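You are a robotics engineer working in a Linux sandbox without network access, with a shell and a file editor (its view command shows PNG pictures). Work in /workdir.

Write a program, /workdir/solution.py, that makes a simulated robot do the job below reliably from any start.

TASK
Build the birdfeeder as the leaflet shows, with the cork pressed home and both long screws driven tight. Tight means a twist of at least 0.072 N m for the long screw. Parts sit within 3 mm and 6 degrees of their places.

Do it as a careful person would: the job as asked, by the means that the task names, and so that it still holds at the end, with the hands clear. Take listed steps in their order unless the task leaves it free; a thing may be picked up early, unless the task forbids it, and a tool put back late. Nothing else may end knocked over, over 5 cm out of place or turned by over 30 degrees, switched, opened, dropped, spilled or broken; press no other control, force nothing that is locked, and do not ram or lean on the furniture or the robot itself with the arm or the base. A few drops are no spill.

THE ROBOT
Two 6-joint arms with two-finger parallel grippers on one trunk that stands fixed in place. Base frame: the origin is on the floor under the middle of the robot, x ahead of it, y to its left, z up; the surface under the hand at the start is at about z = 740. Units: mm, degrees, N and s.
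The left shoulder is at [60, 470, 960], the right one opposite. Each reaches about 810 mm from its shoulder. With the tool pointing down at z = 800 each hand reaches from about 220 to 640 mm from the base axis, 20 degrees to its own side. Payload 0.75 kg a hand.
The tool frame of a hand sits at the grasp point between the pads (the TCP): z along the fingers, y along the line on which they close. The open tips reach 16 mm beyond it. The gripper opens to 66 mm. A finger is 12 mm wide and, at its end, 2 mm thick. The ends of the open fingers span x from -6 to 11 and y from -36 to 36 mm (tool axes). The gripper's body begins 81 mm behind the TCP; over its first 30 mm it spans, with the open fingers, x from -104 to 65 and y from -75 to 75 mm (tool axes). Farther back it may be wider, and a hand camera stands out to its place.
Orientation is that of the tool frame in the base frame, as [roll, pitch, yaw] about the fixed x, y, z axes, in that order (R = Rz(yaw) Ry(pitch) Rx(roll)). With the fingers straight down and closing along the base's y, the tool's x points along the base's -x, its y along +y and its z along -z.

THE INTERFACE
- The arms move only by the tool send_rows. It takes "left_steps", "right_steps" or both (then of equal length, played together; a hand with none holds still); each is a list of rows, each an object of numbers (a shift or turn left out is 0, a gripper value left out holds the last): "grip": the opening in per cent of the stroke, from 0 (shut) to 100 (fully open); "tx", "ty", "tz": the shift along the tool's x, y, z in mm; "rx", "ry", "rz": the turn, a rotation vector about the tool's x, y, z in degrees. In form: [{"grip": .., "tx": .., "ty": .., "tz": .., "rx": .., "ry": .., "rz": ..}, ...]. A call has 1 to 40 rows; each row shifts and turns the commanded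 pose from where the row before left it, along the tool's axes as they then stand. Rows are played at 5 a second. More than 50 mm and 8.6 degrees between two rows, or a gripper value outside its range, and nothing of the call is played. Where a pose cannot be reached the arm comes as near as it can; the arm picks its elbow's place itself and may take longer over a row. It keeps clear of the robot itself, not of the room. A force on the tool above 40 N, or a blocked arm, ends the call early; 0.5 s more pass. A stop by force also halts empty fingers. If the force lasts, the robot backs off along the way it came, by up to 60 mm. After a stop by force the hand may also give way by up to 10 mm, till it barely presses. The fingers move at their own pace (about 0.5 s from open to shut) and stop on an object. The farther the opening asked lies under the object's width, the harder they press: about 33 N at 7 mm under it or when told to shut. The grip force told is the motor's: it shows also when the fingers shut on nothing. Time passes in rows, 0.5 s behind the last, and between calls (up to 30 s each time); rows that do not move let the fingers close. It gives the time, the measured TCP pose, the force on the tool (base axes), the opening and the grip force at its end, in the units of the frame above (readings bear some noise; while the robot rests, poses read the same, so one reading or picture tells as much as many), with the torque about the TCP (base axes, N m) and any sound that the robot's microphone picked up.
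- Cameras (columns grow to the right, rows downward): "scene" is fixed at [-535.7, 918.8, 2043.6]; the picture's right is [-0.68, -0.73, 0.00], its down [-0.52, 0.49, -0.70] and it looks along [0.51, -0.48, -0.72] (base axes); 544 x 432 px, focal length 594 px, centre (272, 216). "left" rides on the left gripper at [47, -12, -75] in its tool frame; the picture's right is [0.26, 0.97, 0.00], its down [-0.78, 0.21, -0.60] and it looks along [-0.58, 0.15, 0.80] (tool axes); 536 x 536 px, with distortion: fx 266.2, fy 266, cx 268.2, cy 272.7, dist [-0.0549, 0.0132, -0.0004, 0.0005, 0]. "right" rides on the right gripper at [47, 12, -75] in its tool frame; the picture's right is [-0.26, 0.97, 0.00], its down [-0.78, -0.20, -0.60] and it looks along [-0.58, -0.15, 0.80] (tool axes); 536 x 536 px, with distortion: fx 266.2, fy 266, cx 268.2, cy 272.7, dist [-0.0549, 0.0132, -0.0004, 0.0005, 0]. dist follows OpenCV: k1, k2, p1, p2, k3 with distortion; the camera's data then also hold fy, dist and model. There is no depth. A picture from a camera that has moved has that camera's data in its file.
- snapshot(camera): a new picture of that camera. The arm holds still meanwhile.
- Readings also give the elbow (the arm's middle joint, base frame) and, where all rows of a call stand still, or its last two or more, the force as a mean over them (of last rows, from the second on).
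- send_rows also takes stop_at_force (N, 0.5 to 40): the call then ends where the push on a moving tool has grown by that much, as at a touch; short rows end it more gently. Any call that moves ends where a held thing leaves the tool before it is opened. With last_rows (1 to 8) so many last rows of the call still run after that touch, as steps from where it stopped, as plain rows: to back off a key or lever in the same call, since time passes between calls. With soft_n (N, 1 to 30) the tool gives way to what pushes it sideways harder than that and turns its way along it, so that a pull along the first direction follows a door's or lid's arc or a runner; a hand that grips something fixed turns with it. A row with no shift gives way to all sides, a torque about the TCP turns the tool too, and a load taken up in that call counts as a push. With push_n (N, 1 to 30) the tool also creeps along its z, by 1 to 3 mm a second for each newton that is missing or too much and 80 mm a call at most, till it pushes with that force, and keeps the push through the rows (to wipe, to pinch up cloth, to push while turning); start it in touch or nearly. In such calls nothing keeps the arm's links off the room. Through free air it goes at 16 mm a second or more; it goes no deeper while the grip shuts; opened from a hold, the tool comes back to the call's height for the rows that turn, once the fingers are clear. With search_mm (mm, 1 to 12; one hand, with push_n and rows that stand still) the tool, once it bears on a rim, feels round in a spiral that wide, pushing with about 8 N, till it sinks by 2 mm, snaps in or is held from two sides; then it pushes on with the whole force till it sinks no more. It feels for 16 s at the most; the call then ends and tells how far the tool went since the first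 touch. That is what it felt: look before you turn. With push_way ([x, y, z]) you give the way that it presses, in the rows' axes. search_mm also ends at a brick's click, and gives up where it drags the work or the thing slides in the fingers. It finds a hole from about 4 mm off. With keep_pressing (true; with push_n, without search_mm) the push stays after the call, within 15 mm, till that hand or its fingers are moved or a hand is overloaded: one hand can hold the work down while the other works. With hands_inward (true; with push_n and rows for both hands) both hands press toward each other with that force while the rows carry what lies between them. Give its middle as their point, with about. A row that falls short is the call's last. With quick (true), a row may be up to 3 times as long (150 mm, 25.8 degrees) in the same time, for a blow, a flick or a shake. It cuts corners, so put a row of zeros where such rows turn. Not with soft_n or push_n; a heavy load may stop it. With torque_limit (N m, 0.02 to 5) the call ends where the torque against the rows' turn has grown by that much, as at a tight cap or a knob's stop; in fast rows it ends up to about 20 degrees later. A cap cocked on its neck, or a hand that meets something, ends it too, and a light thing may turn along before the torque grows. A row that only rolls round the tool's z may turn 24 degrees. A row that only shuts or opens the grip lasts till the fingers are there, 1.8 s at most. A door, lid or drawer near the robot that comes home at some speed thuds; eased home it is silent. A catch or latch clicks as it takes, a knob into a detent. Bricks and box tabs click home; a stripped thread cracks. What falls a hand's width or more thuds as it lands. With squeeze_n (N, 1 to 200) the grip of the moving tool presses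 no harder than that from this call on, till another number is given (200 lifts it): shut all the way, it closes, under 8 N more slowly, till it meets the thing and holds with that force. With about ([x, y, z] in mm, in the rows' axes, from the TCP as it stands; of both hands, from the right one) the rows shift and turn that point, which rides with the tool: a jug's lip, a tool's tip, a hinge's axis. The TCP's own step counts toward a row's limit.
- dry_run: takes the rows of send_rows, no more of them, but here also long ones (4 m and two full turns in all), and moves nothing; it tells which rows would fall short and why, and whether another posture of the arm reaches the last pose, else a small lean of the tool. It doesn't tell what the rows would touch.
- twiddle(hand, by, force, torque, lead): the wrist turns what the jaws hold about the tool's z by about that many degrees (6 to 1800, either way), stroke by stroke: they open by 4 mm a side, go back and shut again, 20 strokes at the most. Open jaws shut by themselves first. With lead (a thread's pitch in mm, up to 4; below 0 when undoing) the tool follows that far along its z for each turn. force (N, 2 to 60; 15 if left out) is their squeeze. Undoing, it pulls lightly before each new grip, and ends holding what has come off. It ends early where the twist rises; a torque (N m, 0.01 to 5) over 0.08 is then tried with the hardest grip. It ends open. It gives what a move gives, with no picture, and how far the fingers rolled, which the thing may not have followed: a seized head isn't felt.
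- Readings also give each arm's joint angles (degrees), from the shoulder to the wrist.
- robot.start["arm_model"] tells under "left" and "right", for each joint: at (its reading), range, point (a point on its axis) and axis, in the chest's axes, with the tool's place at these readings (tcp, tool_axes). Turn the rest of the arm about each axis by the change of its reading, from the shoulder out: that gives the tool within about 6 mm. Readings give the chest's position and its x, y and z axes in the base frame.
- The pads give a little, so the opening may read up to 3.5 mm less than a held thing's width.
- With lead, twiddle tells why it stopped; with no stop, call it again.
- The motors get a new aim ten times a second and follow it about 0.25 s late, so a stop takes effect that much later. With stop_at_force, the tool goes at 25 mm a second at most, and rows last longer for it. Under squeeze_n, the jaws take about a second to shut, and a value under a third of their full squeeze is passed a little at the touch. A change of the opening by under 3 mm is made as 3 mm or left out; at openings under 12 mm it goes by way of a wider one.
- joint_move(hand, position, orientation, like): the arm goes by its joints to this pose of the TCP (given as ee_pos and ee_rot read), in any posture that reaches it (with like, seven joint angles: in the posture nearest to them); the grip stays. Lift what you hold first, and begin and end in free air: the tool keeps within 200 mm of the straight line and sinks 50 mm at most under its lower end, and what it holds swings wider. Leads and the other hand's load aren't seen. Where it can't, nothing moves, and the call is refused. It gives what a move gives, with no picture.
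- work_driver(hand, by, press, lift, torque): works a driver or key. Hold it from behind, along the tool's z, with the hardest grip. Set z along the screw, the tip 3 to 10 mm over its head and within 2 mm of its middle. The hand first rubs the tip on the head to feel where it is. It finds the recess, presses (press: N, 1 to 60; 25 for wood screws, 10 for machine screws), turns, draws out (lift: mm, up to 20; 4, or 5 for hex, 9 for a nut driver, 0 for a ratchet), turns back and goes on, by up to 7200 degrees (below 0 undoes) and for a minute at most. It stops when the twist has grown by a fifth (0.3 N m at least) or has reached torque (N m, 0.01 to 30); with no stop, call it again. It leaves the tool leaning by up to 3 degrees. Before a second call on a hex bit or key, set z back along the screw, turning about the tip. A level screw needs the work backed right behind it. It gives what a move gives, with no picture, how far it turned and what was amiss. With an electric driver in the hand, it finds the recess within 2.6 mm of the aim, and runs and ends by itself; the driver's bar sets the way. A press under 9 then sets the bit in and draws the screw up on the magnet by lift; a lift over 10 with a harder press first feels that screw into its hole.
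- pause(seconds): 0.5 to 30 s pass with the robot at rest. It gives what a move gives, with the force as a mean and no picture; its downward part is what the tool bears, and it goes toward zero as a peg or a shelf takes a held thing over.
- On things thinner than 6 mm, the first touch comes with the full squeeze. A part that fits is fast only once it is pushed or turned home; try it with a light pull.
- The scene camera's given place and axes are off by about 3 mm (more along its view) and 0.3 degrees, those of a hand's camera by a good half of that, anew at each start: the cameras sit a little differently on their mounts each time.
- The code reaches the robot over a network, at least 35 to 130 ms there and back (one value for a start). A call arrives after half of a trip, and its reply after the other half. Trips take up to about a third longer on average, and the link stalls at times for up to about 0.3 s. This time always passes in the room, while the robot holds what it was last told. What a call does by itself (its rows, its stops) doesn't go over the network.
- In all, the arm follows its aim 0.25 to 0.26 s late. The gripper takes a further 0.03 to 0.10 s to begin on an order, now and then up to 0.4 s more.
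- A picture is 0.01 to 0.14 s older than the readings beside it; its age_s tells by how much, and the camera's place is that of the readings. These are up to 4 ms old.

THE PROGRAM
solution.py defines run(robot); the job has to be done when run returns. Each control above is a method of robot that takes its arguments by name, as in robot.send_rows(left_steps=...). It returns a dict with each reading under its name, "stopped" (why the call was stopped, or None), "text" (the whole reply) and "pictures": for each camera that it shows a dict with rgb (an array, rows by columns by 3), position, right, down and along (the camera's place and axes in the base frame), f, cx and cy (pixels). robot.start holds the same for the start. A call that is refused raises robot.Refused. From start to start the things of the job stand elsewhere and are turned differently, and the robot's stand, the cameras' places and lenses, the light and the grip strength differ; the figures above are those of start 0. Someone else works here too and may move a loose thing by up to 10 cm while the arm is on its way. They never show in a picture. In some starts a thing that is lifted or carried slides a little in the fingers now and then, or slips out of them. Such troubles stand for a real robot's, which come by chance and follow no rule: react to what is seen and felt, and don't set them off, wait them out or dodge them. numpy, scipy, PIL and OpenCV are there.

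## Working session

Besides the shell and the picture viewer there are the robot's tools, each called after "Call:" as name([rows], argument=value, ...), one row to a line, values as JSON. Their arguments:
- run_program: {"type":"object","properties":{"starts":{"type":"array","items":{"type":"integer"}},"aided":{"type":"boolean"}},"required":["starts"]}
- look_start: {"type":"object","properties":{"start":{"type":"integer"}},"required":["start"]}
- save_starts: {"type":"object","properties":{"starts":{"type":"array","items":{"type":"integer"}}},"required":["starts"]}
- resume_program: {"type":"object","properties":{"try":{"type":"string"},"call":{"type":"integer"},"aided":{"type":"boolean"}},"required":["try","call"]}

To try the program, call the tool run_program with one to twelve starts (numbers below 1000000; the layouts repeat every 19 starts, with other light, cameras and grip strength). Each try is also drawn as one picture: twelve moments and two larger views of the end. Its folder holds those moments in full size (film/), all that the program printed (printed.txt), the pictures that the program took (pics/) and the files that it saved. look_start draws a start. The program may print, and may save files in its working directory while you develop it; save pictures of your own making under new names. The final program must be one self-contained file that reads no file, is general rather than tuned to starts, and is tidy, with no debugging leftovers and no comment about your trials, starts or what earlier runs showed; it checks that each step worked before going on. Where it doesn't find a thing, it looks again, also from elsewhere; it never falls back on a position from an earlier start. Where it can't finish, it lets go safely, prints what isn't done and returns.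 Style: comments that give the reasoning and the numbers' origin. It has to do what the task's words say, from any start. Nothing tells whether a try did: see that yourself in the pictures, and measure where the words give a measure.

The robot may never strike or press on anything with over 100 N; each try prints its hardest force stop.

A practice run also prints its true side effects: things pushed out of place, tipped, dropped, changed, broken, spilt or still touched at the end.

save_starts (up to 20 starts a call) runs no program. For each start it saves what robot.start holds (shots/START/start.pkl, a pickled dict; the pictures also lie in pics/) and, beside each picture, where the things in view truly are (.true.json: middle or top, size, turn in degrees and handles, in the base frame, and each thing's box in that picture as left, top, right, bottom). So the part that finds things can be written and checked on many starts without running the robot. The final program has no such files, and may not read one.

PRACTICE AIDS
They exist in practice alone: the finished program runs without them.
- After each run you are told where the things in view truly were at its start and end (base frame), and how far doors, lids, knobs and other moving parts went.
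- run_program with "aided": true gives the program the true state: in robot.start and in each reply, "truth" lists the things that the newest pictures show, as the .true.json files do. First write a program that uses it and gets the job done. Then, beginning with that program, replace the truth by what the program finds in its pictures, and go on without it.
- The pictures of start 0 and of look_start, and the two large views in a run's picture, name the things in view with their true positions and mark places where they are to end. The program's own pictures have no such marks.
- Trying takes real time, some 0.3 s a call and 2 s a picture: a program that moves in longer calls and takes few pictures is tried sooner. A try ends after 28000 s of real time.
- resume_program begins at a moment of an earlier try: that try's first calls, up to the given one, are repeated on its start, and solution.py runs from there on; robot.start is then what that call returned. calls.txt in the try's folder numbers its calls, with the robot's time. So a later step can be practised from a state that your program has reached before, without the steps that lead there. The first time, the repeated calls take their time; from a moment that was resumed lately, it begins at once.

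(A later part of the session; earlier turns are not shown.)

Call:
run_program(starts=[109,111,118,119,120,121,122,123,124,125,126,127], aided=true)

```text
start 109: the program ran to its end; ended at 1416 s after 579 calls; force stops 0; side effects: none; picture: runs/042_start109/film.png
truly, at the start (base frame, mm): feeder base middle [429.0, -16.0, 754.0], turned -81.0 degrees; seed wedge middle [247.0, -9.0, 756.0], turned -103.0 degrees; feeder gable middle [533.0, 421.0, 790.0], turned -55.0 degrees; clear pane middle [460.0, 215.0, 782.0], turned -90.0 degrees; feeder perch middle [250.0, 210.0, 746.0], turned -73.0 degrees; feeder gable middle [264.0, 389.0, 790.0], turned -87.0 degrees; clear pane middle [520.0, 215.0, 782.0], turned -90.0 degrees; feeder perch middle [379.0, 244.0, 746.0], turned -91.0 degrees; green feeder roof middle [303.0, -339.0, 761.0], turned -97.0 degrees; feeder hanger middle [446.0, -258.0, 771.0], turned -83.0 degrees; filler cork middle [592.0, 11.0, 752.0], turned -2.0 degrees; long screw middle [530.0, -210.0, 812.0], turned -90.0 degrees; long screw middle [530.0, -260.0, 812.0], turned -90.0 degrees; electric cross screwdriver middle [529.0, -383.0, 899.0], turned -90.0 degrees; way bar (green end pushed in: it drives in; red: o middle [524.0, -383.0, 848.0], slid to 5.0 (shut -5.0, open 5.0); electric cross screwdriver shaft middle [530.0, -383.0, 795.0], turned to 0.0 degrees (shut 0.0, open 360.0)
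truly, at the end (base frame, mm): feeder base middle [349.0, -172.0, 754.0], turned -92.0 degrees; seed wedge middle [349.0, -172.0, 772.0], turned -93.0 degrees; feeder gable middle [353.0, -97.0, 806.0], turned -92.0 degrees; feeder perch middle [444.0, -175.0, 756.0], turned 88.0 degrees; feeder gable middle [347.0, -246.0, 806.0], turned 88.0 degrees; clear pane middle [313.0, -170.0, 812.0], turned -92.0 degrees; feeder perch middle [255.0, -167.0, 756.0], turned -92.0 degrees; green feeder roof middle [350.0, -171.0, 853.0], turned -92.0 degrees; feeder hanger middle [350.0, -171.0, 905.0], turned 88.0 degrees; filler cork middle [350.0, -171.0, 874.0], turned -5.0 degrees; long screw middle [353.0, -97.0, 815.0], turned -139.0 degrees; long screw middle [346.0, -247.0, 815.0], turned -119.0 degrees; electric cross screwdriver middle [528.0, -381.0, 899.0], turned -90.0 degrees; cross screwdriver middle [530.0, -466.0, 841.0], turned -90.0 degrees; way bar (green end pushed in: it drives in; red: o middle [524.0, -382.0, 848.0], slid to 5.0 (shut -5.0, open 5.0); electric cross screwdriver shaft middle [530.0, -382.0, 795.0], turned to -5206.1 degrees (shut 0.0, open 360.0)
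truly, parts that move: way bar (green end pushed in: it drives in; red: o slides from -5 (shut) to 5 (open) mm: 5 at the start, 5 to 5 on the way, 5 at the end; electric cross screwdriver shaft turns from 0 (shut) to 360 (open) degrees: 0 at the start, -5206.1 to 0 on the way, -5206.1 at the end
the cork: the fingers do not get to the cork
The birdfeeder is built.
calls 579 sim 1416 real 1625 cpu 112 MB 388

start 111: the program ran to its end; ended at 1355 s after 529 calls; force stops 0; side effects: none; picture: runs/042_start111/film.png
truly, at the start (base frame, mm): feeder base middle [508.0, 32.0, 754.0], turned -96.0 degrees; seed wedge middle [324.0, -26.0, 756.0], turned -58.0 degrees; feeder gable middle [566.0, 476.0, 790.0], turned -120.0 degrees; clear pane middle [510.0, 265.0, 782.0], turned -90.0 degrees; feeder perch middle [295.0, 290.0, 746.0], turned -96.0 degrees; feeder gable middle [382.0, 471.0, 790.0], turned -89.0 degrees; clear pane middle [570.0, 265.0, 782.0], turned -90.0 degrees; feeder perch middle [431.0, 274.0, 746.0], turned -95.0 degrees; green feeder roof middle [346.0, -261.0, 761.0], turned -94.0 degrees; feeder hanger middle [649.0, -199.0, 771.0], turned -115.0 degrees; filler cork middle [493.0, -221.0, 752.0], turned -66.0 degrees; long screw middle [580.0, -160.0, 812.0], turned -90.0 degrees; long screw middle [580.0, -210.0, 812.0], turned -90.0 degrees; electric cross screwdriver middle [579.0, -333.0, 899.0], turned -90.0 degrees; way bar (green end pushed in: it drives in; red: o middle [574.0, -333.0, 848.0], slid to 5.0 (shut -5.0, open 5.0); electric cross screwdriver shaft middle [580.0, -333.0, 795.0], turned to 0.0 degrees (shut 0.0, open 360.0)
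truly, at the end (base frame, mm): feeder base middle [349.0, -163.0, 754.0], turned -90.0 degrees; seed wedge middle [348.0, -162.0, 772.0], turned -90.0 degrees; feeder gable middle [349.0, -88.0, 806.0], turned -90.0 degrees; feeder perch middle [443.0, -162.0, 756.0], turned 90.0 degrees; feeder gable middle [349.0, -237.0, 806.0], turned 90.0 degrees; clear pane middle [312.0, -162.0, 812.0], turned -90.0 degrees; feeder perch middle [254.0, -162.0, 756.0], turned -90.0 degrees; green feeder roof middle [349.0, -162.0, 853.0], turned -90.0 degrees; feeder hanger middle [349.0, -162.0, 905.0], turned -90.0 degrees; filler cork middle [349.0, -162.0, 874.0], turned -96.0 degrees; long screw middle [349.0, -238.0, 815.0], turned 138.0 degrees; long screw middle [349.0, -88.0, 815.0], turned -130.0 degrees; electric cross screwdriver middle [578.0, -335.0, 899.0], turned -90.0 degrees; cross screwdriver middle [580.0, -416.0, 841.0], turned -90.0 degrees; electric cross screwdriver shaft middle [580.0, -333.0, 795.0], turned to -4935.3 degrees (shut 0.0, open 360.0)
truly, parts that move: way bar (green end pushed in: it drives in; red: o slides from -5 (shut) to 5 (open) mm: 5 at the start, 5 to 5 on the way, 5 at the end; electric cross screwdriver shaft turns from 0 (shut) to 360 (open) degrees: 0 at the start, -4935.3 to 0 on the way, -4935.3 at the end
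The birdfeeder is built.
calls 529 sim 1355 real 1566 cpu 126 MB 373

start 118: the program ran to its end; ended at 1396 s after 581 calls; force stops 0; side effects: none; picture: runs/042_start118/film.png
truly, at the start (base frame, mm): feeder base middle [511.0, 14.0, 754.0], turned 29.0 degrees; seed wedge middle [309.0, 90.0, 756.0], turned -73.0 degrees; feeder gable middle [456.0, 488.0, 790.0], turned -81.0 degrees; clear pane middle [510.0, 265.0, 782.0], turned -90.0 degrees; feeder perch middle [341.0, 290.0, 756.0], turned -90.0 degrees; feeder gable middle [335.0, 442.0, 790.0], turned -61.0 degrees; clear pane middle [570.0, 265.0, 782.0], turned -90.0 degrees; feeder perch middle [463.0, 290.0, 746.0], turned -88.0 degrees; green feeder roof middle [340.0, -278.0, 761.0], turned -92.0 degrees; feeder hanger middle [465.0, -258.0, 771.0], turned -96.0 degrees; filler cork middle [322.0, -8.0, 752.0], turned -100.0 degrees; long screw middle [580.0, -160.0, 812.0], turned -90.0 degrees; long screw middle [580.0, -210.0, 812.0], turned -90.0 degrees; electric cross screwdriver middle [579.0, -333.0, 899.0], turned -90.0 degrees
truly, at the end (base frame, mm): feeder base middle [332.0, -166.0, 754.0], turned 88.0 degrees; seed wedge middle [332.0, -166.0, 772.0], turned -92.0 degrees; feeder gable middle [334.0, -91.0, 806.0], turned -92.0 degrees; feeder perch middle [238.0, -163.0, 756.0], turned -92.0 degrees; feeder gable middle [330.0, -241.0, 806.0], turned 88.0 degrees; clear pane middle [296.0, -164.0, 812.0], turned -92.0 degrees; feeder perch middle [426.0, -169.0, 756.0], turned -92.0 degrees; green feeder roof middle [332.0, -166.0, 853.0], turned -91.0 degrees; feeder hanger middle [332.0, -166.0, 905.0], turned -91.0 degrees; filler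 cork middle [332.0, -166.0, 874.0], turned -97.0 degrees; long screw middle [334.0, -91.0, 815.0], turned -156.0 degrees; long screw middle [329.0, -241.0, 815.0], turned -56.0 degrees; cross screwdriver middle [580.0, -416.0, 841.0], turned -90.0 degrees; electric cross screwdriver middle [582.0, -334.0, 899.0], turned -91.0 degrees; way bar (green end pushed in: it drives in; red: o middle [576.0, -334.0, 849.0], slid to 5.0 (shut -5.0, open 5.0); electric cross screwdriver shaft middle [580.0, -333.0, 795.0], turned to -21154.9 degrees (shut 0.0, open 360.0)
truly, parts that move: electric cross screwdriver shaft turns from 0 (shut) to 360 (open) degrees: 0 at the start, -21154.9 to 0 on the way, -21154.9 at the end; way bar (green end pushed in: it drives in; red: o slides from -5 (shut) to 5 (open) mm: 5 at the start, 5 to 5 on the way, 5 at the end
The birdfeeder is built.
calls 581 sim 1396 real 1682 cpu 124 MB 385

start 119: the program ran to its end; ended at 1218 s after 504 calls; force stops 0; side effects: none; picture: runs/042_start119/film.png
truly, at the start (base frame, mm): feeder base middle [443.0, 48.0, 754.0], turned -79.0 degrees; seed wedge middle [255.0, 87.0, 756.0], turned -109.0 degrees; feeder gable middle [473.0, 521.0, 790.0], turned -72.0 degrees; clear pane middle [460.0, 315.0, 782.0], turned -90.0 degrees; feeder perch middle [244.0, 327.0, 746.0], turned -78.0 degrees; feeder gable middle [309.0, 494.0, 790.0], turned -82.0 degrees; clear pane middle [520.0, 315.0, 782.0], turned -90.0 degrees; feeder perch middle [349.0, 340.0, 756.0], turned -90.0 degrees; green feeder roof middle [305.0, -219.0, 761.0], turned -92.0 degrees; feeder hanger middle [428.0, -191.0, 771.0], turned -85.0 degrees; filler cork middle [403.0, 250.0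, 752.0], turned -101.0 degrees; long screw middle [530.0, -110.0, 812.0], turned -90.0 degrees; long screw middle [530.0, -160.0, 812.0], turned -90.0 degrees; electric cross screwdriver middle [529.0, -283.0, 899.0], turned -90.0 degrees; way bar (green end pushed in: it drives in; red: o middle [524.0, -283.0, 848.0], slid to 5.0 (shut -5.0, open 5.0); cross screwdriver middle [530.0, -366.0, 841.0], turned -90.0 degrees
truly, at the end (base frame, mm): feeder base middle [341.0, -166.0, 754.0], turned -91.0 degrees; seed wedge middle [341.0, -165.0, 772.0], turned -91.0 degrees; feeder gable middle [343.0, -91.0, 806.0], turned -91.0 degrees; feeder perch middle [247.0, -164.0, 756.0], turned -91.0 degrees; feeder gable middle [340.0, -241.0, 806.0], turned 89.0 degrees; clear pane middle [305.0, -165.0, 812.0], turned -91.0 degrees; feeder perch middle [436.0, -167.0, 756.0], turned -91.0 degrees; green feeder roof middle [342.0, -166.0, 853.0], turned -91.0 degrees; feeder hanger middle [343.0, -166.0, 905.0], turned -91.0 degrees; filler cork middle [342.0, -166.0, 874.0], turned -101.0 degrees; long screw middle [343.0, -91.0, 815.0], turned -162.0 degrees; long screw middle [340.0, -241.0, 815.0], turned 134.0 degrees; cross screwdriver middle [530.0, -366.0, 841.0], turned -90.0 degrees; electric cross screwdriver middle [528.0, -281.0, 899.0], turned -90.0 degrees; way bar (green end pushed in: it drives in; red: o middle [524.0, -282.0, 848.0], slid to 5.0 (shut -5.0, open 5.0); electric cross screwdriver shaft middle [530.0, -282.0, 795.0], turned to -4850.3 degrees (shut 0.0, open 360.0)
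truly, parts that move: way bar (green end pushed in: it drives in; red: o slides from -5 (shut) to 5 (open) mm: 5 at the start, 5 to 5 on the way, 5 at the end; electric cross screwdriver shaft turns from 0 (shut) to 360 (open) degrees: 0 at the start, -4850.3 to 0 on the way, -4850.3 at the end
The birdfeeder is built.
calls 504 sim 1218 real 1505 cpu 105 MB 385

start 120: the program ran to its end; ended at 1215 s after 492 calls; force stops 0; side effects: none; picture: runs/042_start120/film.png
truly, at the start (base frame, mm): feeder base middle [438.0, -23.0, 754.0], turned -90.0 degrees; seed wedge middle [247.0, 4.0, 756.0], turned -106.0 degrees; feeder gable middle [499.0, 350.0, 790.0], turned -83.0 degrees; clear pane middle [460.0, 215.0, 782.0], turned -90.0 degrees; feeder perch middle [394.0, 224.0, 746.0], turned -95.0 degrees; feeder gable middle [273.0, 407.0, 790.0], turned -118.0 degrees; clear pane middle [520.0, 215.0, 782.0], turned -90.0 degrees; feeder perch middle [349.0, 240.0, 756.0], turned -90.0 degrees; green feeder roof middle [333.0, -361.0, 761.0], turned -113.0 degrees; feeder hanger middle [708.0, -209.0, 771.0], turned 23.0 degrees; filler cork middle [390.0, -194.0, 752.0], turned 177.0 degrees; long screw middle [530.0, -210.0, 812.0], turned -90.0 degrees; long screw middle [530.0, -260.0, 812.0], turned -90.0 degrees; electric cross screwdriver middle [529.0, -383.0, 899.0], turned -90.0 degrees; way bar (green end pushed in: it drives in; red: o middle [524.0, -383.0, 848.0], slid to 5.0 (shut -5.0, open 5.0); leaflet middle [675.0, 122.0, 873.0], turned -86.0 degrees
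truly, at the end (base frame, mm): feeder base middle [340.0, -162.0, 754.0], turned -91.0 degrees; seed wedge middle [339.0, -162.0, 772.0], turned -91.0 degrees; feeder gable middle [341.0, -87.0, 806.0], turned -91.0 degrees; feeder perch middle [245.0, -159.0, 756.0], turned -91.0 degrees; feeder gable middle [338.0, -237.0, 806.0], turned 89.0 degrees; clear pane middle [303.0, -161.0, 812.0], turned -91.0 degrees; feeder perch middle [434.0, -163.0, 756.0], turned -91.0 degrees; green feeder roof middle [339.0, -162.0, 853.0], turned -91.0 degrees; feeder hanger middle [340.0, -162.0, 905.0], turned 88.0 degrees; filler cork middle [339.0, -162.0, 874.0], turned 176.0 degrees; long screw middle [341.0, -87.0, 815.0], turned -138.0 degrees; long screw middle [338.0, -237.0, 815.0], turned -102.0 degrees; electric cross screwdriver middle [529.0, -383.0, 899.0], turned -90.0 degrees; cross screwdriver middle [530.0, -466.0, 841.0], turned -90.0 degrees; way bar (green end pushed in: it drives in; red: o middle [524.0, -383.0, 848.0], slid to 5.0 (shut -5.0, open 5.0); electric cross screwdriver shaft middle [529.0, -383.0, 795.0], turned to -4750.2 degrees (shut 0.0, open 360.0)
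truly, parts that move: way bar (green end pushed in: it drives in; red: o slides from -5 (shut) to 5 (open) mm: 5 at the start, 5 to 5 on the way, 5 at the end; electric cross screwdriver shaft turns from 0 (shut) to 360 (open) degrees: 0 at the start, -4750.2 to 0 on the way, -4750.2 at the end
The birdfeeder is built.
calls 492 sim 1215 real 1310 cpu 105 MB 385

start 121: the program ran to its end; ended at 1056 s after 435 calls; force stops 0; side effects: none; picture: runs/042_start121/film.png
truly, at the start (base frame, mm): feeder base middle [487.0, 21.0, 754.0], turned -146.0 degrees; seed wedge middle [263.0, 14.0, 756.0], turned -86.0 degrees; feeder gable middle [554.0, 413.0, 790.0], turned -104.0 degrees; clear pane middle [460.0, 265.0, 782.0], turned -90.0 degrees; feeder perch middle [258.0, 306.0, 746.0], turned -93.0 degrees; feeder gable middle [449.0, 487.0, 790.0], turned -106.0 degrees; clear pane middle [520.0, 265.0, 782.0], turned -90.0 degrees; feeder perch middle [414.0, 294.0, 746.0], turned -87.0 degrees; green feeder roof middle [340.0, -299.0, 761.0], turned -89.0 degrees; feeder hanger middle [463.0, -308.0, 771.0], turned -93.0 degrees; filler cork middle [631.0, -182.0, 752.0], turned -16.0 degrees; long screw middle [530.0, -160.0, 812.0], turned -90.0 degrees; long screw middle [530.0, -210.0, 812.0], turned -90.0 degrees; electric cross screwdriver middle [529.0, -333.0, 899.0], turned -90.0 degrees; cross screwdriver middle [530.0, -416.0, 841.0], turned -90.0 degrees; leaflet middle [756.0, 214.0, 873.0], turned -92.0 degrees
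truly, at the end (base frame, mm): feeder base middle [341.0, 36.0, 754.0], turned -90.0 degrees; feeder gable middle [340.0, 110.0, 806.0], turned -90.0 degrees; feeder perch middle [247.0, 35.0, 756.0], turned -90.0 degrees; feeder perch middle [434.0, 37.0, 756.0], turned -90.0 degrees; green feeder roof middle [341.0, 35.0, 853.0], turned -90.0 degrees; feeder hanger middle [341.0, 35.0, 905.0], turned 90.0 degrees; filler cork middle [341.0, 35.0, 874.0], turned 14.0 degrees; long screw middle [341.0, 109.0, 820.0], turned 0.0 degrees; cross screwdriver middle [530.0, -416.0, 841.0], turned -90.0 degrees; electric cross screwdriver middle [529.0, -333.0, 899.0], turned -90.0 degrees; leaflet middle [756.0, 214.0, 873.0], turned -92.0 degrees
truly, parts that move: electric cross screwdriver shaft turns from 0 (shut) to 360 (open) degrees: 0 at the start, 0 to 0 on the way, 0 at the end; way bar (green end pushed in: it drives in; red: o slides from -5 (shut) to 5 (open) mm: 5 at the start, 5 to 5 on the way, 5 at the end
the screw: it is out of reach
the screw: it is out of reach
the screw: it is out of reach
the screw: it is out of reach
the screw: it is out of reach
the screw: it is out of reach
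the screw: it is out of reach
the screw: it is out of reach
stopped by cfg
calls 435 sim 1056 real 1655 cpu 567 MB 383

start 122: the program ran to its end; ended at 1343 s after 566 calls; force stops 0; side effects: none; picture: runs/042_start122/film.png
truly, at the start (base frame, mm): feeder base middle [548.0, 91.0, 754.0], turned -87.0 degrees; seed wedge middle [275.0, 27.0, 756.0], turned -173.0 degrees; feeder gable middle [616.0, 467.0, 790.0], turned -72.0 degrees; clear pane middle [460.0, 315.0, 782.0], turned -90.0 degrees; feeder perch middle [271.0, 221.0, 746.0], turned -68.0 degrees; feeder gable middle [387.0, 509.0, 790.0], turned -127.0 degrees; clear pane middle [520.0, 315.0, 782.0], turned -90.0 degrees; feeder perch middle [383.0, 309.0, 746.0], turned -100.0 degrees; green feeder roof middle [345.0, -216.0, 761.0], turned -86.0 degrees; feeder hanger middle [528.0, -61.0, 771.0], turned 6.0 degrees; filler cork middle [384.0, -5.0, 752.0], turned -96.0 degrees; long screw middle [530.0, -110.0, 812.0], turned -90.0 degrees; long screw middle [530.0, -160.0, 812.0], turned -90.0 degrees; electric cross screwdriver middle [529.0, -283.0, 899.0], turned -90.0 degrees; cross screwdriver middle [530.0, -366.0, 841.0], turned -90.0 degrees
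truly, at the end (base frame, mm): feeder base middle [354.0, -159.0, 754.0], turned -91.0 degrees; seed wedge middle [354.0, -158.0, 772.0], turned -91.0 degrees; feeder gable middle [356.0, -83.0, 806.0], turned -91.0 degrees; feeder perch middle [448.0, -160.0, 756.0], turned -91.0 degrees; feeder gable middle [353.0, -233.0, 806.0], turned 89.0 degrees; clear pane middle [318.0, -157.0, 812.0], turned -91.0 degrees; feeder perch middle [260.0, -156.0, 756.0], turned -91.0 degrees; green feeder roof middle [355.0, -158.0, 853.0], turned -91.0 degrees; feeder hanger middle [355.0, -159.0, 905.0], turned 89.0 degrees; filler cork middle [355.0, -158.0, 874.0], turned -99.0 degrees; long screw middle [352.0, -234.0, 815.0], turned 127.0 degrees; long screw middle [355.0, -84.0, 815.0], turned -159.0 degrees; cross screwdriver middle [530.0, -366.0, 841.0], turned -90.0 degrees; electric cross screwdriver middle [531.0, -281.0, 899.0], turned -90.0 degrees; electric cross screwdriver shaft middle [530.0, -282.0, 795.0], turned to -4756.6 degrees (shut 0.0, open 360.0)
truly, parts that move: way bar (green end pushed in: it drives in; red: o slides from -5 (shut) to 5 (open) mm: 5 at the start, 5 to 5 on the way, 5 at the end; electric cross screwdriver shaft turns from 0 (shut) to 360 (open) degrees: 0 at the start, -4756.6 to 0 on the way, -4756.6 at the end
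the roof: the right arm was stopped: stopped in row 8 (right hand): the held thing left the tool; the commanded pose is now the measured one
The birdfeeder is built.
calls 566 sim 1343 real 1586 cpu 117 MB 385

start 123: the program ran to its end; ended at 1270 s after 523 calls; force stops 0; side effects: none; picture: runs/042_start123/film.png
truly, at the start (base frame, mm): feeder base middle [366.0, -57.0, 754.0], turned -94.0 degrees; seed wedge middle [198.0, 43.0, 756.0], turned -91.0 degrees; feeder gable middle [414.0, 361.0, 790.0], turned -69.0 degrees; clear pane middle [410.0, 215.0, 782.0], turned -90.0 degrees; feeder perch middle [188.0, 228.0, 746.0], turned -92.0 degrees; feeder gable middle [259.0, 395.0, 790.0], turned -65.0 degrees; clear pane middle [470.0, 215.0, 782.0], turned -90.0 degrees; feeder perch middle [324.0, 230.0, 746.0], turned -92.0 degrees; green feeder roof middle [251.0, -312.0, 761.0], turned -89.0 degrees; feeder hanger middle [408.0, -365.0, 771.0], turned -74.0 degrees; filler cork middle [418.0, -236.0, 752.0], turned -179.0 degrees; long screw middle [480.0, -210.0, 812.0], turned -90.0 degrees; long screw middle [480.0, -260.0, 812.0], turned -90.0 degrees; electric cross screwdriver middle [479.0, -383.0, 899.0], turned -90.0 degrees; way bar (green end pushed in: it drives in; red: o middle [474.0, -383.0, 848.0], slid to 5.0 (shut -5.0, open 5.0); cross screwdriver middle [480.0, -466.0, 841.0], turned -90.0 degrees
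truly, at the end (base frame, mm): feeder base middle [351.0, -161.0, 754.0], turned -92.0 degrees; seed wedge middle [351.0, -161.0, 772.0], turned -91.0 degrees; feeder gable middle [353.0, -86.0, 806.0], turned -92.0 degrees; feeder perch middle [257.0, -158.0, 756.0], turned -92.0 degrees; feeder gable middle [349.0, -236.0, 806.0], turned 88.0 degrees; clear pane middle [316.0, -160.0, 812.0], turned -92.0 degrees; feeder perch middle [445.0, -163.0, 756.0], turned 88.0 degrees; green feeder roof middle [352.0, -160.0, 853.0], turned -91.0 degrees; feeder hanger middle [352.0, -161.0, 905.0], turned 89.0 degrees; filler cork middle [352.0, -160.0, 874.0], turned 180.0 degrees; long screw middle [353.0, -86.0, 815.0], turned -124.0 degrees; long screw middle [349.0, -236.0, 815.0], turned -140.0 degrees; electric cross screwdriver middle [479.0, -383.0, 899.0], turned -91.0 degrees; cross screwdriver middle [480.0, -466.0, 841.0], turned -90.0 degrees; way bar (green end pushed in: it drives in; red: o middle [474.0, -383.0, 848.0], slid to 5.0 (shut -5.0, open 5.0); electric cross screwdriver shaft middle [480.0, -383.0, 795.0], turned to -4757.0 degrees (shut 0.0, open 360.0)
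truly, parts that move: way bar (green end pushed in: it drives in; red: o slides from -5 (shut) to 5 (open) mm: 5 at the start, 5 to 5 on the way, 5 at the end; electric cross screwdriver shaft turns from 0 (shut) to 360 (open) degrees: 0 at the start, -4757 to 0 on the way, -4757 at the end
The birdfeeder is built.
calls 523 sim 1270 real 1495 cpu 153 MB 389

start 124: the program ran to its end; ended at 1355 s after 549 calls; force stops 0; side effects: none; picture: runs/042_start124/film.png
truly, at the start (base frame, mm): feeder base middle [477.0, 77.0, 754.0], turned 103.0 degrees; seed wedge middle [286.0, 160.0, 756.0], turned -95.0 degrees; feeder gable middle [541.0, 487.0, 790.0], turned -107.0 degrees; clear pane middle [460.0, 315.0, 782.0], turned -90.0 degrees; feeder perch middle [254.0, 378.0, 746.0], turned -105.0 degrees; feeder gable middle [423.0, 447.0, 790.0], turned -86.0 degrees; clear pane middle [520.0, 315.0, 782.0], turned -90.0 degrees; feeder perch middle [349.0, 340.0, 756.0], turned -90.0 degrees; green feeder roof middle [300.0, -227.0, 761.0], turned -96.0 degrees; feeder hanger middle [461.0, -195.0, 771.0], turned -98.0 degrees; filler cork middle [288.0, -9.0, 752.0], turned -72.0 degrees; long screw middle [530.0, -110.0, 812.0], turned -90.0 degrees; long screw middle [530.0, -160.0, 812.0], turned -90.0 degrees; electric cross screwdriver middle [529.0, -283.0, 899.0], turned -90.0 degrees; cross screwdriver middle [530.0, -366.0, 841.0], turned -90.0 degrees; leaflet middle [768.0, 224.0, 873.0], turned -99.0 degrees
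truly, at the end (base frame, mm): feeder base middle [326.0, -158.0, 754.0], turned 87.0 degrees; feeder gable middle [330.0, -82.0, 806.0], turned -93.0 degrees; feeder perch middle [232.0, -152.0, 756.0], turned -93.0 degrees; feeder gable middle [323.0, -232.0, 806.0], turned 87.0 degrees; feeder perch middle [421.0, -162.0, 756.0], turned -93.0 degrees; green feeder roof middle [327.0, -157.0, 853.0], turned -93.0 degrees; feeder hanger middle [326.0, -157.0, 905.0], turned -93.0 degrees; filler cork middle [327.0, -157.0, 874.0], turned -77.0 degrees; long screw middle [323.0, -233.0, 815.0], turned 128.0 degrees; long screw middle [330.0, -83.0, 815.0], turned -165.0 degrees; cross screwdriver middle [530.0, -366.0, 841.0], turned -90.0 degrees; electric cross screwdriver middle [529.0, -281.0, 899.0], turned -90.0 degrees; way bar (green end pushed in: it drives in; red: o middle [524.0, -282.0, 848.0], slid to 5.0 (shut -5.0, open 5.0); electric cross screwdriver shaft middle [530.0, -282.0, 795.0], turned to -5075.6 degrees (shut 0.0, open 360.0)
truly, parts that move: way bar (green end pushed in: it drives in; red: o slides from -5 (shut) to 5 (open) mm: 5 at the start, 5 to 5 on the way, 5 at the end; electric cross screwdriver shaft turns from 0 (shut) to 360 (open) degrees: 0 at the start, -5075.6 to 0 on the way, -5075.6 at the end
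The birdfeeder is built.
calls 549 sim 1355 real 1546 cpu 113 MB 385

start 125: the program ran to its end; ended at 1380 s after 553 calls; force stops 0; side effects: none; picture: runs/042_start125/film.png
truly, at the start (base frame, mm): feeder base middle [470.0, -36.0, 754.0], turned -95.0 degrees; seed wedge middle [270.0, -22.0, 756.0], turned -121.0 degrees; feeder gable middle [457.0, 403.0, 790.0], turned -81.0 degrees; clear pane middle [460.0, 215.0, 782.0], turned -90.0 degrees; feeder perch middle [257.0, 184.0, 746.0], turned -83.0 degrees; feeder gable middle [317.0, 401.0, 790.0], turned -65.0 degrees; clear pane middle [520.0, 215.0, 782.0], turned -90.0 degrees; feeder perch middle [400.0, 238.0, 746.0], turned -87.0 degrees; green feeder roof middle [387.0, -292.0, 761.0], turned -99.0 degrees; feeder hanger middle [637.0, -126.0, 771.0], turned 76.0 degrees; filler cork middle [262.0, -120.0, 752.0], turned -20.0 degrees; long screw middle [530.0, -210.0, 812.0], turned -90.0 degrees; long screw middle [530.0, -260.0, 812.0], turned -90.0 degrees; electric cross screwdriver middle [529.0, -383.0, 899.0], turned -90.0 degrees; way bar (green end pushed in: it drives in; red: o middle [524.0, -383.0, 848.0], slid to 5.0 (shut -5.0, open 5.0); cross screwdriver middle [530.0, -466.0, 841.0], turned -90.0 degrees
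truly, at the end (base frame, mm): feeder base middle [335.0, -162.0, 754.0], turned -92.0 degrees; seed wedge middle [335.0, -162.0, 772.0], turned 88.0 degrees; feeder gable middle [337.0, -86.0, 806.0], turned -92.0 degrees; feeder perch middle [430.0, -164.0, 756.0], turned -92.0 degrees; feeder gable middle [333.0, -236.0, 806.0], turned 88.0 degrees; clear pane middle [299.0, -160.0, 812.0], turned -92.0 degrees; feeder perch middle [241.0, -158.0, 756.0], turned -92.0 degrees; green feeder roof middle [336.0, -161.0, 853.0], turned -92.0 degrees; feeder hanger middle [336.0, -161.0, 905.0], turned 88.0 degrees; filler cork middle [336.0, -161.0, 874.0], turned -72.0 degrees; long screw middle [337.0, -87.0, 815.0], turned -122.0 degrees; long screw middle [333.0, -237.0, 815.0], turned -102.0 degrees; electric cross screwdriver middle [531.0, -383.0, 899.0], turned -91.0 degrees; cross screwdriver middle [530.0, -466.0, 841.0], turned -90.0 degrees; way bar (green end pushed in: it drives in; red: o middle [526.0, -383.0, 849.0], slid to 5.0 (shut -5.0, open 5.0); electric cross screwdriver shaft middle [530.0, -383.0, 795.0], turned to -4657.8 degrees (shut 0.0, open 360.0)
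truly, parts that move: way bar (green end pushed in: it drives in; red: o slides from -5 (shut) to 5 (open) mm: 5 at the start, 5 to 5 on the way, 5 at the end; electric cross screwdriver shaft turns from 0 (shut) to 360 (open) degrees: 0 at the start, -4657.8 to 0 on the way, -4657.8 at the end
The birdfeeder is built.
calls 553 sim 1380 real 1510 cpu 119 MB 375

start 126: the program ran to its end; ended at 1387 s after 562 calls; force stops 0; side effects: none; picture: runs/042_start126/film.png
truly, at the start (base frame, mm): feeder base middle [390.0, -54.0, 754.0], turned 6.0 degrees; seed wedge middle [208.0, 50.0, 756.0], turned -88.0 degrees; feeder gable middle [468.0, 411.0, 790.0], turned -69.0 degrees; clear pane middle [410.0, 215.0, 782.0], turned -90.0 degrees; feeder perch middle [336.0, 221.0, 746.0], turned -93.0 degrees; feeder gable middle [340.0, 433.0, 790.0], turned -107.0 degrees; clear pane middle [470.0, 215.0, 782.0], turned -90.0 degrees; feeder perch middle [299.0, 240.0, 756.0], turned -90.0 degrees; green feeder roof middle [276.0, -347.0, 761.0], turned -109.0 degrees; feeder hanger middle [641.0, -254.0, 771.0], turned 92.0 degrees; filler cork middle [231.0, -81.0, 752.0], turned -57.0 degrees; long screw middle [480.0, -210.0, 812.0], turned -90.0 degrees; long screw middle [480.0, -260.0, 812.0], turned -90.0 degrees; electric cross screwdriver middle [479.0, -383.0, 899.0], turned -90.0 degrees; way bar (green end pushed in: it drives in; red: o middle [474.0, -383.0, 848.0], slid to 5.0 (shut -5.0, open 5.0); leaflet middle [663.0, 132.0, 873.0], turned -86.0 degrees
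truly, at the end (base frame, mm): feeder base middle [339.0, -162.0, 754.0], turned 88.0 degrees; seed wedge middle [340.0, -162.0, 772.0], turned -92.0 degrees; feeder gable middle [342.0, -87.0, 806.0], turned -93.0 degrees; feeder perch middle [245.0, -158.0, 756.0], turned -92.0 degrees; feeder gable middle [337.0, -237.0, 806.0], turned 88.0 degrees; clear pane middle [304.0, -160.0, 812.0], turned -92.0 degrees; feeder perch middle [434.0, -165.0, 756.0], turned -92.0 degrees; green feeder roof middle [339.0, -161.0, 853.0], turned -92.0 degrees; feeder hanger middle [339.0, -161.0, 905.0], turned 88.0 degrees; filler cork middle [339.0, -161.0, 874.0], turned -59.0 degrees; long screw middle [342.0, -87.0, 815.0], turned -125.0 degrees; long screw middle [336.0, -237.0, 815.0], turned -48.0 degrees; electric cross screwdriver middle [482.0, -383.0, 899.0], turned -91.0 degrees; cross screwdriver middle [480.0, -466.0, 841.0], turned -90.0 degrees; way bar (green end pushed in: it drives in; red: o middle [476.0, -383.0, 849.0], slid to 5.0 (shut -5.0, open 5.0); electric cross screwdriver shaft middle [480.0, -382.0, 795.0], turned to -4824.8 degrees (shut 0.0, open 360.0)
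truly, parts that move: way bar (green end pushed in: it drives in; red: o slides from -5 (shut) to 5 (open) mm: 5 at the start, 5 to 5 on the way, 5 at the end; electric cross screwdriver shaft turns from 0 (shut) to 360 (open) degrees: 0 at the start, -4824.8 to 0 on the way, -4824.8 at the end
The birdfeeder is built.
calls 562 sim 1387 real 1565 cpu 149 MB 374

start 127: the program ran to its end; ended at 1306 s after 515 calls; force stops 0; side effects: none; picture: runs/042_start127/film.png
truly, at the start (base frame, mm): feeder base middle [473.0, -37.0, 754.0], turned 101.0 degrees; seed wedge middle [296.0, 30.0, 756.0], turned -96.0 degrees; feeder gable middle [605.0, 326.0, 790.0], turned -97.0 degrees; clear pane middle [460.0, 215.0, 782.0], turned -90.0 degrees; feeder perch middle [229.0, 250.0, 746.0], turned -95.0 degrees; feeder gable middle [436.0, 354.0, 790.0], turned -91.0 degrees; clear pane middle [520.0, 215.0, 782.0], turned -90.0 degrees; feeder perch middle [381.0, 217.0, 746.0], turned -97.0 degrees; green feeder roof middle [295.0, -336.0, 761.0], turned -93.0 degrees; feeder hanger middle [447.0, -276.0, 771.0], turned -97.0 degrees; filler cork middle [253.0, -65.0, 752.0], turned -87.0 degrees; long screw middle [530.0, -210.0, 812.0], turned -90.0 degrees; long screw middle [530.0, -260.0, 812.0], turned -90.0 degrees; electric cross screwdriver middle [529.0, -383.0, 899.0], turned -90.0 degrees; way bar (green end pushed in: it drives in; red: o middle [524.0, -383.0, 848.0], slid to 5.0 (shut -5.0, open 5.0); cross screwdriver middle [530.0, -466.0, 841.0], turned -90.0 degrees
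truly, at the end (base frame, mm): feeder base middle [335.0, -165.0, 754.0], turned 87.0 degrees; feeder gable middle [339.0, -90.0, 806.0], turned -93.0 degrees; feeder perch middle [429.0, -169.0, 756.0], turned -93.0 degrees; feeder gable middle [331.0, -239.0, 806.0], turned 87.0 degrees; feeder perch middle [241.0, -159.0, 756.0], turned -93.0 degrees; green feeder roof middle [334.0, -165.0, 853.0], turned -93.0 degrees; feeder hanger middle [334.0, -165.0, 905.0], turned -93.0 degrees; filler cork middle [334.0, -165.0, 874.0], turned -94.0 degrees; long screw middle [339.0, -90.0, 815.0], turned -127.0 degrees; long screw middle [331.0, -240.0, 815.0], turned 147.0 degrees; electric cross screwdriver middle [528.0, -383.0, 899.0], turned -90.0 degrees; cross screwdriver middle [530.0, -466.0, 841.0], turned -90.0 degrees; way bar (green end pushed in: it drives in; red: o middle [524.0, -383.0, 848.0], slid to 5.0 (shut -5.0, open 5.0); electric cross screwdriver shaft middle [530.0, -383.0, 795.0], turned to -4813.1 degrees (shut 0.0, open 360.0)
truly, parts that move: way bar (green end pushed in: it drives in; red: o slides from -5 (shut) to 5 (open) mm: 5 at the start, 5 to 5 on the way, 5 at the end; electric cross screwdriver shaft turns from 0 (shut) to 360 (open) degrees: 0 at the start, -4813.1 to 0 on the way, -4813.1 at the end
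The birdfeeder is built.
calls 515 sim 1306 real 1511 cpu 112 MB 372
```

```bash
cd /workdir; grep -n "=====\|TROUBLE\|heard" runs/042_start121/notes.txt | tail -24 | cut -c1-120; python dev/tr.py 042_start121 385 435 screw@,hanger@ all | cut -c1-260 | tail -40
```

```text
248:249  615 ===== the roof
289:283  691 ===== the cork
319:312  753 ===== pressing the cork
329:321  784 heard snap
337:327  796 ===== the hanger
367:353  856 ===== the screw
411:390  940 ===== the screw
459:428 1033 ===== the screw
461:435 1056 TROUBLE the screw it is out of reach
462:435 1056 ===== the screw
463:435 1056 TROUBLE the screw it is out of reach
464:435 1056 ===== the screw
465:435 1056 TROUBLE the screw it is out of reach
466:435 1056 ===== the screw
467:435 1056 TROUBLE the screw it is out of reach
468:435 1056 ===== the screw
469:435 1056 TROUBLE the screw it is out of reach
470:435 1056 ===== the screw
471:435 1056 TROUBLE the screw it is out of reach
472:435 1056 ===== the screw
473:435 1056 TROUBLE the screw it is out of reach
474:435 1056 ===== the screw
475:435 1056 TROUBLE the screw it is out of reach
476:435 1056 ===== the screw
385 send  || scr(530 -160 812 y-90 t0) scr(341 -40 880 y1 t2) han(342 36 905 y90 t0)
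386 send  || scr(530 -160 812 y-90 t0) scr(341 -39 822 y0 t2) han(342 36 905 y90 t0)
390 snap  see lr base 520 [ 0.04 -0.01 0.04 -0.01 0. 0.01];  see lr roof 1134 [-0. -0.04 -0. 0.01 0.03 -0.01];  see lr hanger 624 [-0.05 -0.04 -0.02 0. -0.01 -0.03];  see lr screw 
392 snap  see r screw block MOVED 187 > 242 [-1.01 0.45 -0.38 -0.03 -0.07 1.07];  see r screw 171 [ 0.06 0.15 -0.57 -0.25 0.17 -0.02] 
394 snap  see r screw block 276 [ 0.07 0.41 0.46 -0.03 0.02 -0.15];  see r screw 211 [ 0.07 0.03 0.14 -0.01 0.01 0.01];  settle [-0.92 0.06 -1.81] 
395 send  settle [-1.01 -0.98 -1.6 ] 
396 send grip screw 2.70 [ 0.95 -0.19 0.42 -0.06 0.01 -0.1 ] || scr(531 -161 813 y-89 t0) scr(341 -39 822 y0 t2) han(342 36 905 y90 t0)
397 send  || scr(531 -160 881 y-89 t0) scr(341 -39 822 y0 t2) han(342 36 905 y90 t0)
398 send  || scr(531 -160 882 y-89 t0) scr(341 -39 822 y0 t2) han(342 36 905 y90 t0)
399 send  || scr(343 109 974 y1 t1) scr(341 -39 822 y0 t2) han(342 36 905 y90 t0)
400 send watch left 21 [1.13 1.13 1.23] || scr(341 110 963 y1 t0) scr(341 -39 822 y0 t2) han(342 36 905 y90 t0)
401 send  || scr(341 109 963 y1 t0) scr(341 -39 822 y0 t2) han(342 36 905 y90 t0)
402 send  || scr(341 109 964 y1 t0) scr(341 -39 822 y0 t2) han(342 36 905 y90 t0)
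404 snap  see lr base 397 [-0.19 0.03 -0.17 0.01 -0.01 -0.03];  see lr roof 788 [-0.14 -0.05 0.03 0.05 0.02 0.02];  see lr hanger 338 [ 0.03 0.01 0.03 0.03 0.02 -0.01];  see lr sc 
405 join  || scr(341 109 962 y1 t1) scr(341 -39 822 y0 t2) han(342 36 905 y90 t0)
406 send  go 124.90 [ 0.54 1.79 0.37 0.38 -0.08 0.21] || scr(341 109 946 y1 t1) scr(341 -39 822 y0 t2) han(342 36 905 y90 t0)
408 snap  see lr base 370 [ 0.01 0.04 -0.03 0.01 -0.01 -0. ];  see lr roof 869 [-0.05 -0.06 -0.05 0.03 0.01 0.01];  see lr hanger 402 [0. 0.02 0. 0.04 0.01 0. ];  see lr screw 194 || scr(341 109 947 y1 t1) scr(341 -39 822 y0 t2) han(342 36 905 y90 t0)
409 send  go 124.90 [-1.51 -1.37 1.48 -0.02 0.31 0.21] || scr(342 112 947 y1 t0) scr(341 -39 822 y0 t2) han(342 36 905 y90 t0)
410 send  go 124.90 [ 0.57 0.18 -0.79 0.08 -0.08 0.02];  holes [ 0.15 -0.81] [ 0.17 -0. ] || scr(341 110 945 y1 t0) scr(341 -39 822 y0 t2) han(342 36 905 y90 t0)
411 send  go 114.40 [-0.4 0.25 0.31 0.27 0.06 0.08] || scr(341 110 935 y1 t1) scr(341 -39 822 y0 t2) han(341 36 905 y90 t0)
412 send  go 104.50 [ 0.05 -0.25 0.68 -0.09 -0.03 0.08] || scr(341 110 926 y1 t0) scr(341 -39 822 y0 t2) han(341 36 905 y90 t0)
414 snap  see lr base 355 [ 0.05 -0.07 0.03 -0. -0.01 -0.01];  see lr roof 910 [-0.02 -0.09 -0.01 0.03 0. 0.01];  see lr hanger 386 [ 0.04 -0. 0. 0.03 0.01 -0.01];  see lr screw 1 
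415 send  go 94.00 [ 0.65 0.77 -1.22 0.19 -0.05 0.23] || scr(340 109 913 y1 t1) scr(341 -41 820 y0 t1) han(341 34 905 y90 t0)
416 send  go 75.39 [ 1.31 1.18 -0.86 0.26 -0.15 0.26] || scr(339 109 895 y1 t1) scr(341 -39 820 y0 t0) han(341 34 905 y90 t0)
417 send  go 58.00 [ 0.02 0.54 -0.77 0.14 0.07 0.03] || scr(340 109 878 y1 t1) scr(341 -39 820 y0 t0) han(341 35 905 y90 t0)
418 send  || scr(341 109 878 y1 t0) scr(341 -39 820 y0 t0) han(341 35 905 y90 t0)
419 send  || scr(341 109 820 y3 t1) scr(341 -39 820 y0 t0) han(341 35 905 y90 t0)
420 send  || scr(341 109 820 y0 t1) scr(341 -39 820 y0 t0) han(341 35 905 y90 t0)
423 snap  see lr base 381 [ 0.04 -0.02 0.02 0. -0.01 -0.01];  see lr roof 868 [-0.07 -0.01 0.02 0.02 0.01 0. ];  see lr hanger 463 [ 0.02 -0.02 -0.01 0.01 0. -0. ];  see lr screw  
426 snap  see l base 131 [ 0.29 -0.11 -0.03 -0.02 -0.02 -0.01];  see l hanger MOVED 132 > 301 [ 2.32 -1.69 0.05 0.07 0.06 0.22];  see l roof MOVED 266 > 446 [-1.49 -0.1 -0.46 -0.0 
428 snap  see r base 0 [0. 0. 0. 0. 0. 0.];  see r hanger 313 [ 0.62 1.18 -0.2 -0. -0.08 -0.18];  see r roof 323 [ 0.43 0.27 0.37 0. -0.12 0.07];  see r screw 0 [0. 0. 0. 0. 0. 0. 
435 snap still screw 0.32; TROUBLE the screw it is out of reach; ===== the screw; TROUBLE the screw it is out of reach; ===== the screw; TROUBLE the screw it is out of reach; ==== 
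```

```bash
cd /workdir && grep -n "drive \|heard\|===== driv" runs/042_start118/notes.txt | cut -c1-200 | tail -40; grep -n -B12 -A8 "TROUBLE" runs/042_start109/notes.txt | cut -c1-200; grep -n -B6 -A14 "TROUBLE" runs/042_start122/notes.txt | cut -c1-200
```

```text
357:367  905 heard snap
534:504 1203 ===== driving a screw
562:526 1260 drive 0 None [-0.12, 0.0, 0.02] [6.2, 4.8, 11.0] 2.35 [ 1.12 -1.33 -2.65 -1.28 -0.99 -0.02]
563:527 1263 drive 0 None [0.0, 0.07, 0.02] [3.1, 2.4, 11.8] 2.30 [ 1.24 -1.39 -2.6 -1.49 -1.18 -0.03]
564:528 1267 drive 1 None [0.04, 0.03, 0.07] [5.7, 3.2, 14.1] 2.44 [-1.36 -0.06 -2.74 -1.8 -1.37 0.06]
565:529 1271 drive 2 None [0.07, 0.03, 0.14] [2.0, 1.1, 12.9] 2.31 [-1.6  0.56 -2.61 -1.91 -1.46 0.15]
566:530 1275 drive 3 None [0.07, 0.04, 0.12] [2.3, 1.8, 9.9] 2.31 [-1.7  0.66 -2.61 -1.91 -1.46 0.15]
567:531 1279 drive 4 None [0.06, 0.02, 0.12] [1.9, 0.5, 11.9] 2.31 [-1.59 0.47 -2.61 -1.91 -1.46 0.05]
573:533 1280 ===== driving a screw
590:542 1294 drive 0 None [0.01, 0.09, 0.12] [7.0, 3.9, 8.3] 5.36 [ 0.31 -2.65 -2.83 -1.19 -0.84 -0.17]
591:543 1297 drive 0 None [-0.01, 0.01, 0.19] [7.5, 4.2, 9.0] 7.34 [ 0.05 -2.39 -4.82 -1.39 -0.93 -0.18]
592:544 1300 heard click
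593:544 1300 drive 0 None [-0.06, -0.08, 0.29] [6.2, 6.2, 11.7] 9.15 [ 0.6 -0.08 -6.62 -1.8 -0.91 0.7 ]
594:545 1301 ===== driving a screw
611:555 1325 drive 0 None [0.0, 0.0, 0.03] [7.2, 9.5, 10.2] -0.53 [ 3.51 1.84 1.09 0.69 -1.58 0.05]
612:556 1328 drive 0 None [-0.06, 0.07, 0.06] [3.6, 5.5, 10.0] 2.37 [ 1.11 1.11 -1.82 0.69 -1.58 0.03]
613:557 1330 drive 0 None [0.11, 0.03, 0.01] [2.4, 2.6, 8.1] 2.27 [ 0.94 1.24 -1.71 0.87 -1.89 0.02]
614:558 1335 drive 1 None [0.04, 0.12, 0.03] [5.3, 6.9, 14.6] 2.35 [ 0.77 0.56 -1.79 1.3 -2.83 -0.04]
615:559 1339 drive 2 None [-0.16, 0.15, -0.01] [3.8, 4.4, 14.6] 5.80 [-2.41 -1.19 -5.25 1.03 -2.51 -0.04]
616:560 1341 drive 2 None [-0.09, 0.11, 0.02] [4.5, 6.9, 14.0] 8.32 [-2.55 -1.62 -7.77 1.03 -2.41 -0.05]
617:561 1344 heard click
618:561 1344 drive 2 None [0.2, -0.15, 0.31] [5.2, 8.4, 15.7] 9.19 [-1.91 4.85 -8.64 1.39 -3.14 1.21]
292-284  720 seated? roof [0.44 0.78 0.36] [ 0.26 0.59 0.1 -0.11 0.03 0.11]
293-284  720 seated? roof [0.44 0.78 0.36] [ 0.26 0.59 0.1 -0.11 0.03 0.11]
294-284  720 ===== the cork
295-284  720 plan cork left cost 4.77 grasp [ 9.4 -35.2 29. ]  goal [352.4 -19.6 862.2] -0.65 0
296-288  737   see l cork  130 [ 2.38 -4.97 0.2 -0.01 -0.01 -0.05]
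297-288  737   slide cork 116 16 [38. 0.]
298-290  741   see l cork  160 [-0.4  0.04 0.12 -0.01 -0.02 -0. ]
299-290  741   slide cork 136 5 [54. 0.]
300-290  741   settle [ 1.32 -0.99 -0.86]
301-291  745   settle [-0.6  2.09 -3.17]
302-292  747   settle [ 0.92 -0.26 2.67]
303-293  749   settle [-2.19 1.  -4.12]
304:295  752 TROUBLE the cork the fingers do not get to the cork
305-295  752 ===== the cork
306-304  769 still cork 0.52
307-304  769 plan cork left cost 5.00 grasp [ 9.4 -35.2 29. ]  goal [352.4 -19. 862.2] -0.61 0
308-306  775   see l cork  142 [ 0.81 0.47 0.13 -0.01 -0.01 0. ]
309-306  775   slide cork 126 16 [38. 0.]
310-308  779   see l cork  152 [-0.44 0.27 0.04 -0.02 -0.02 0. ]
311-308  779   slide cork 129 7 [54. 0.]
312-308  779   settle [ 2.18 -1.33 -0.61]
289-291  690   slide roof 560 306 [-6. -0.]
290-293  693   see r roof  1113 [ 0.03 0.12 -0.17 -0.01 -0.1  0.02]
291-293  693   slide roof 437 216 [6. 0.]
292-293  693   settle [-0.37 -1.14 0.79]
293-294  696   settle [ 1.12 0.78 -0.68]
294-295  698 grip roof 43.30 [ 2.18 1.99 -0.97 -0.41 0.03 0.17]
295:296  700 TROUBLE the roof the right arm was stopped: stopped in row 8 (right hand): the held thing left the tool; the commanded pose is now the measured one
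296-296  700 ===== the roof
297-303  712 still roof 0.26
298-303  712 find roof 0.43456775 0.72 [ 342. -222.4 740. ] 91.99
299-303  712 plan roof right cost 1.90 grasp [ 37.4  0. -176.1]  goal [342.4 60.7 831.9] 90.42 0
300-305  718   see r roof  1221 [ 0.03 -0.25 -0.4 -0.08 -0.06 0.01]
301-305  718   slide roof 548 294 [-6. -0.]
302-307  722   see r roof  1091 [-0.2  0.09 0.14 -0.01 -0.04 -0. ]
303-307  722   slide roof 421 206 [10. 0.]
304-307  722   settle [-1.28 -2.35 -0.09]
305-308  725   settle [1.02 0.78 0.61]
306-309  726 grip roof 43.30 [ 1.17 0.95 -1.46 -0.12 0.17 -0.06]
307-311  729   see r roof  905 [ 0.43 -0.43 0.19 0.01 -0.09 -0.09]
308-313  744 watch left 18 [5.94 8.26 8.96]
309-317  754   see rl base  725 [ 0.  -0.02 -0.01 -0.  -0.  0. ]
```

```bash
cd /workdir && sed -n 444,461p runs/042_start121/notes.txt | cut -c1-200; sed -n 400,411p runs/042_start121/notes.txt | cut -c1-200; cat dev/ov.py | head -40
```

```text
417 1018   go 58.00 [ 0.02 0.54 -0.77 0.14 0.07 0.03]
423 1025   see lr base  381 [ 0.04 -0.02 0.02 0.  -0.01 -0.01]
423 1025   see lr roof  868 [-0.07 -0.01 0.02 0.02 0.01 0. ]
423 1025   see lr hanger  463 [ 0.02 -0.02 -0.01 0.01 0.  -0. ]
423 1025   see lr screw  0 [0. 0. 0. 0. 0. 0.]
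423 1025 watch left 14 [1.31 1.35 1.5 ]
423 1025 watch right 2 [7.26 8.59]
426 1031   see l base  131 [ 0.29 -0.11 -0.03 -0.02 -0.02 -0.01]
426 1031   see l hanger MOVED 132 > 301 [ 2.32 -1.69 0.05 0.07 0.06 0.22]
426 1031   see l roof MOVED 266 > 446 [-1.49 -0.1 -0.46 -0.03 0.  0. ]
426 1031   see l screw  0 [0. 0. 0. 0. 0. 0.]
428 1033   see r base  0 [0. 0. 0. 0. 0. 0.]
428 1033   see r hanger  313 [ 0.62 1.18 -0.2 -0.  -0.08 -0.18]
428 1033   see r roof  323 [ 0.43 0.27 0.37 0.  -0.12 0.07]
428 1033   see r screw  0 [0. 0. 0. 0. 0. 0.]
428 1033 ===== the screw
435 1056 still screw 0.32
435 1056 TROUBLE the screw it is out of reach
380  924   go 104.50 [ 0.15 1.85 -1.4  0.25 0.06 0.1 ]
381  925   go 104.50 [ 1.05 1.15 -0.47 0.15 -0.24 -0.03]
382  928   go 94.00 [ 0.61 -0.06 -0.28 -0.1 -0.09 -0.09]
383  931   go 75.86 [ 0.1 -0.09 0.96 0.04 -0.1 -0.02]
384  933   go 58.00 [ 0.3 -0.01 -0.9  0.04 -0.01 0.28]
390  940   see lr base  520 [ 0.04 -0.01 0.04 -0.01 0.  0.01]
390  940   see lr roof  1134 [-0.  -0.04 -0.  0.01 0.03 -0.01]
390  940   see lr hanger  624 [-0.05 -0.04 -0.02 0.  -0.01 -0.03]
390  940   see lr screw  31 [-0.05 0.02 -0.48 -0.07 -0.2  0. ]
390  940 seated? screw [0.05 0.02 1.48] [-0.05 0.02 -1.47 -0.07 -0.19 -0. ]
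390  940 seated? screw [0.05 0.02 1.48] [-0.05 0.02 -1.47 -0.07 -0.19 -0. ]
390  940 ===== the screw
"python dev/ov.py RUN n1,n2 [zoom] [names] -> tmp/a.png: fitted edges over the pictures, cropped to the last thing fitted"
exec(open('/workdir/dev/sv.py').read())
run=glob.glob('/workdir/runs/'+sys.argv[1]+'*')[0]; L=load(run); F=[]
with open(run+'/fits.pk','rb') as f:
    while True:
        try: F.append(pickle.load(f))
        except EOFError: break
first=int(open(run+'/notes.txt').readline().split()[0]) if L[0][2]['t']>0 else 0
K={k.name:k for k in globals().values() if isinstance(k,Kind)}
size=int(sys.argv[3]) if len(sys.argv)>3 else 700
both=len(sys.argv)>4
from fake import Fake
b=Bench(Fake(globals(),0)); ims=[]
for n in map(int,sys.argv[2].split(',')):
    (nm,p),=unpack(L[n-first][2])['pictures'].items(); h=getattr(b,nm); h.lens=Lens(p)
    v=View(h,p,h.q,66); v.blocked[:]=0
    fits=[(K[k].shape,T if T is not None else E) for m,k,E,T in F if m==n]
    px=v.lens.project(apply(fits[-1][1],fits[-1][0].corners)) if fits else np.array([[0,0],[536,536.]])
    c=(px.min(0)+px.max(0))/2; r=min(max(np.ptp(px,axis=0).max()/2+25,60),268); c=np.clip(c,r,536-r); sc=size/(2*r)
    M=np.array([[-sc,0,size/2+sc*c[0]],[0,-sc,size/2+sc*c[1]]])
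    raw=cv2.warpAffine(np.asarray(p['rgb'])[:,:,::-1],M,(size,size),flags=cv2.INTER_CUBIC)
    g=np.percentile(raw,97); raw=(np.clip(raw/max(g,60),0,1)**.7*255).astype(np.uint8); im=raw.copy()
    for i,(sh,T) in enumerate(fits):
        rows=v.visible(sh,T,[f for j,f in enumerate(fits) if j!=i])
        for u,w in v.lens.project(apply(T,rows[:,:3]))@M[:,:2].T+M[:,2]:
            cv2.circle(im,(int(round(u)),int(round(w))),1,[(0,255,255),(255,255,0),(0,255,0),(255,0,255)][(len(fits)-1-i)%4],-1)
    cv2.putText(im,f'{n} {nm}',(3,16),0,.6,(0,255,255)); ims+=[raw,im] if both else [im]
sheet(ims,min(len(ims),max(1,1500//size)),'/workdir/tmp/a.png')
```

```bash
cd /workdir && python dev/ov.py 042_start121 422,423,426,428 480 both
```

```text
(no output)
```

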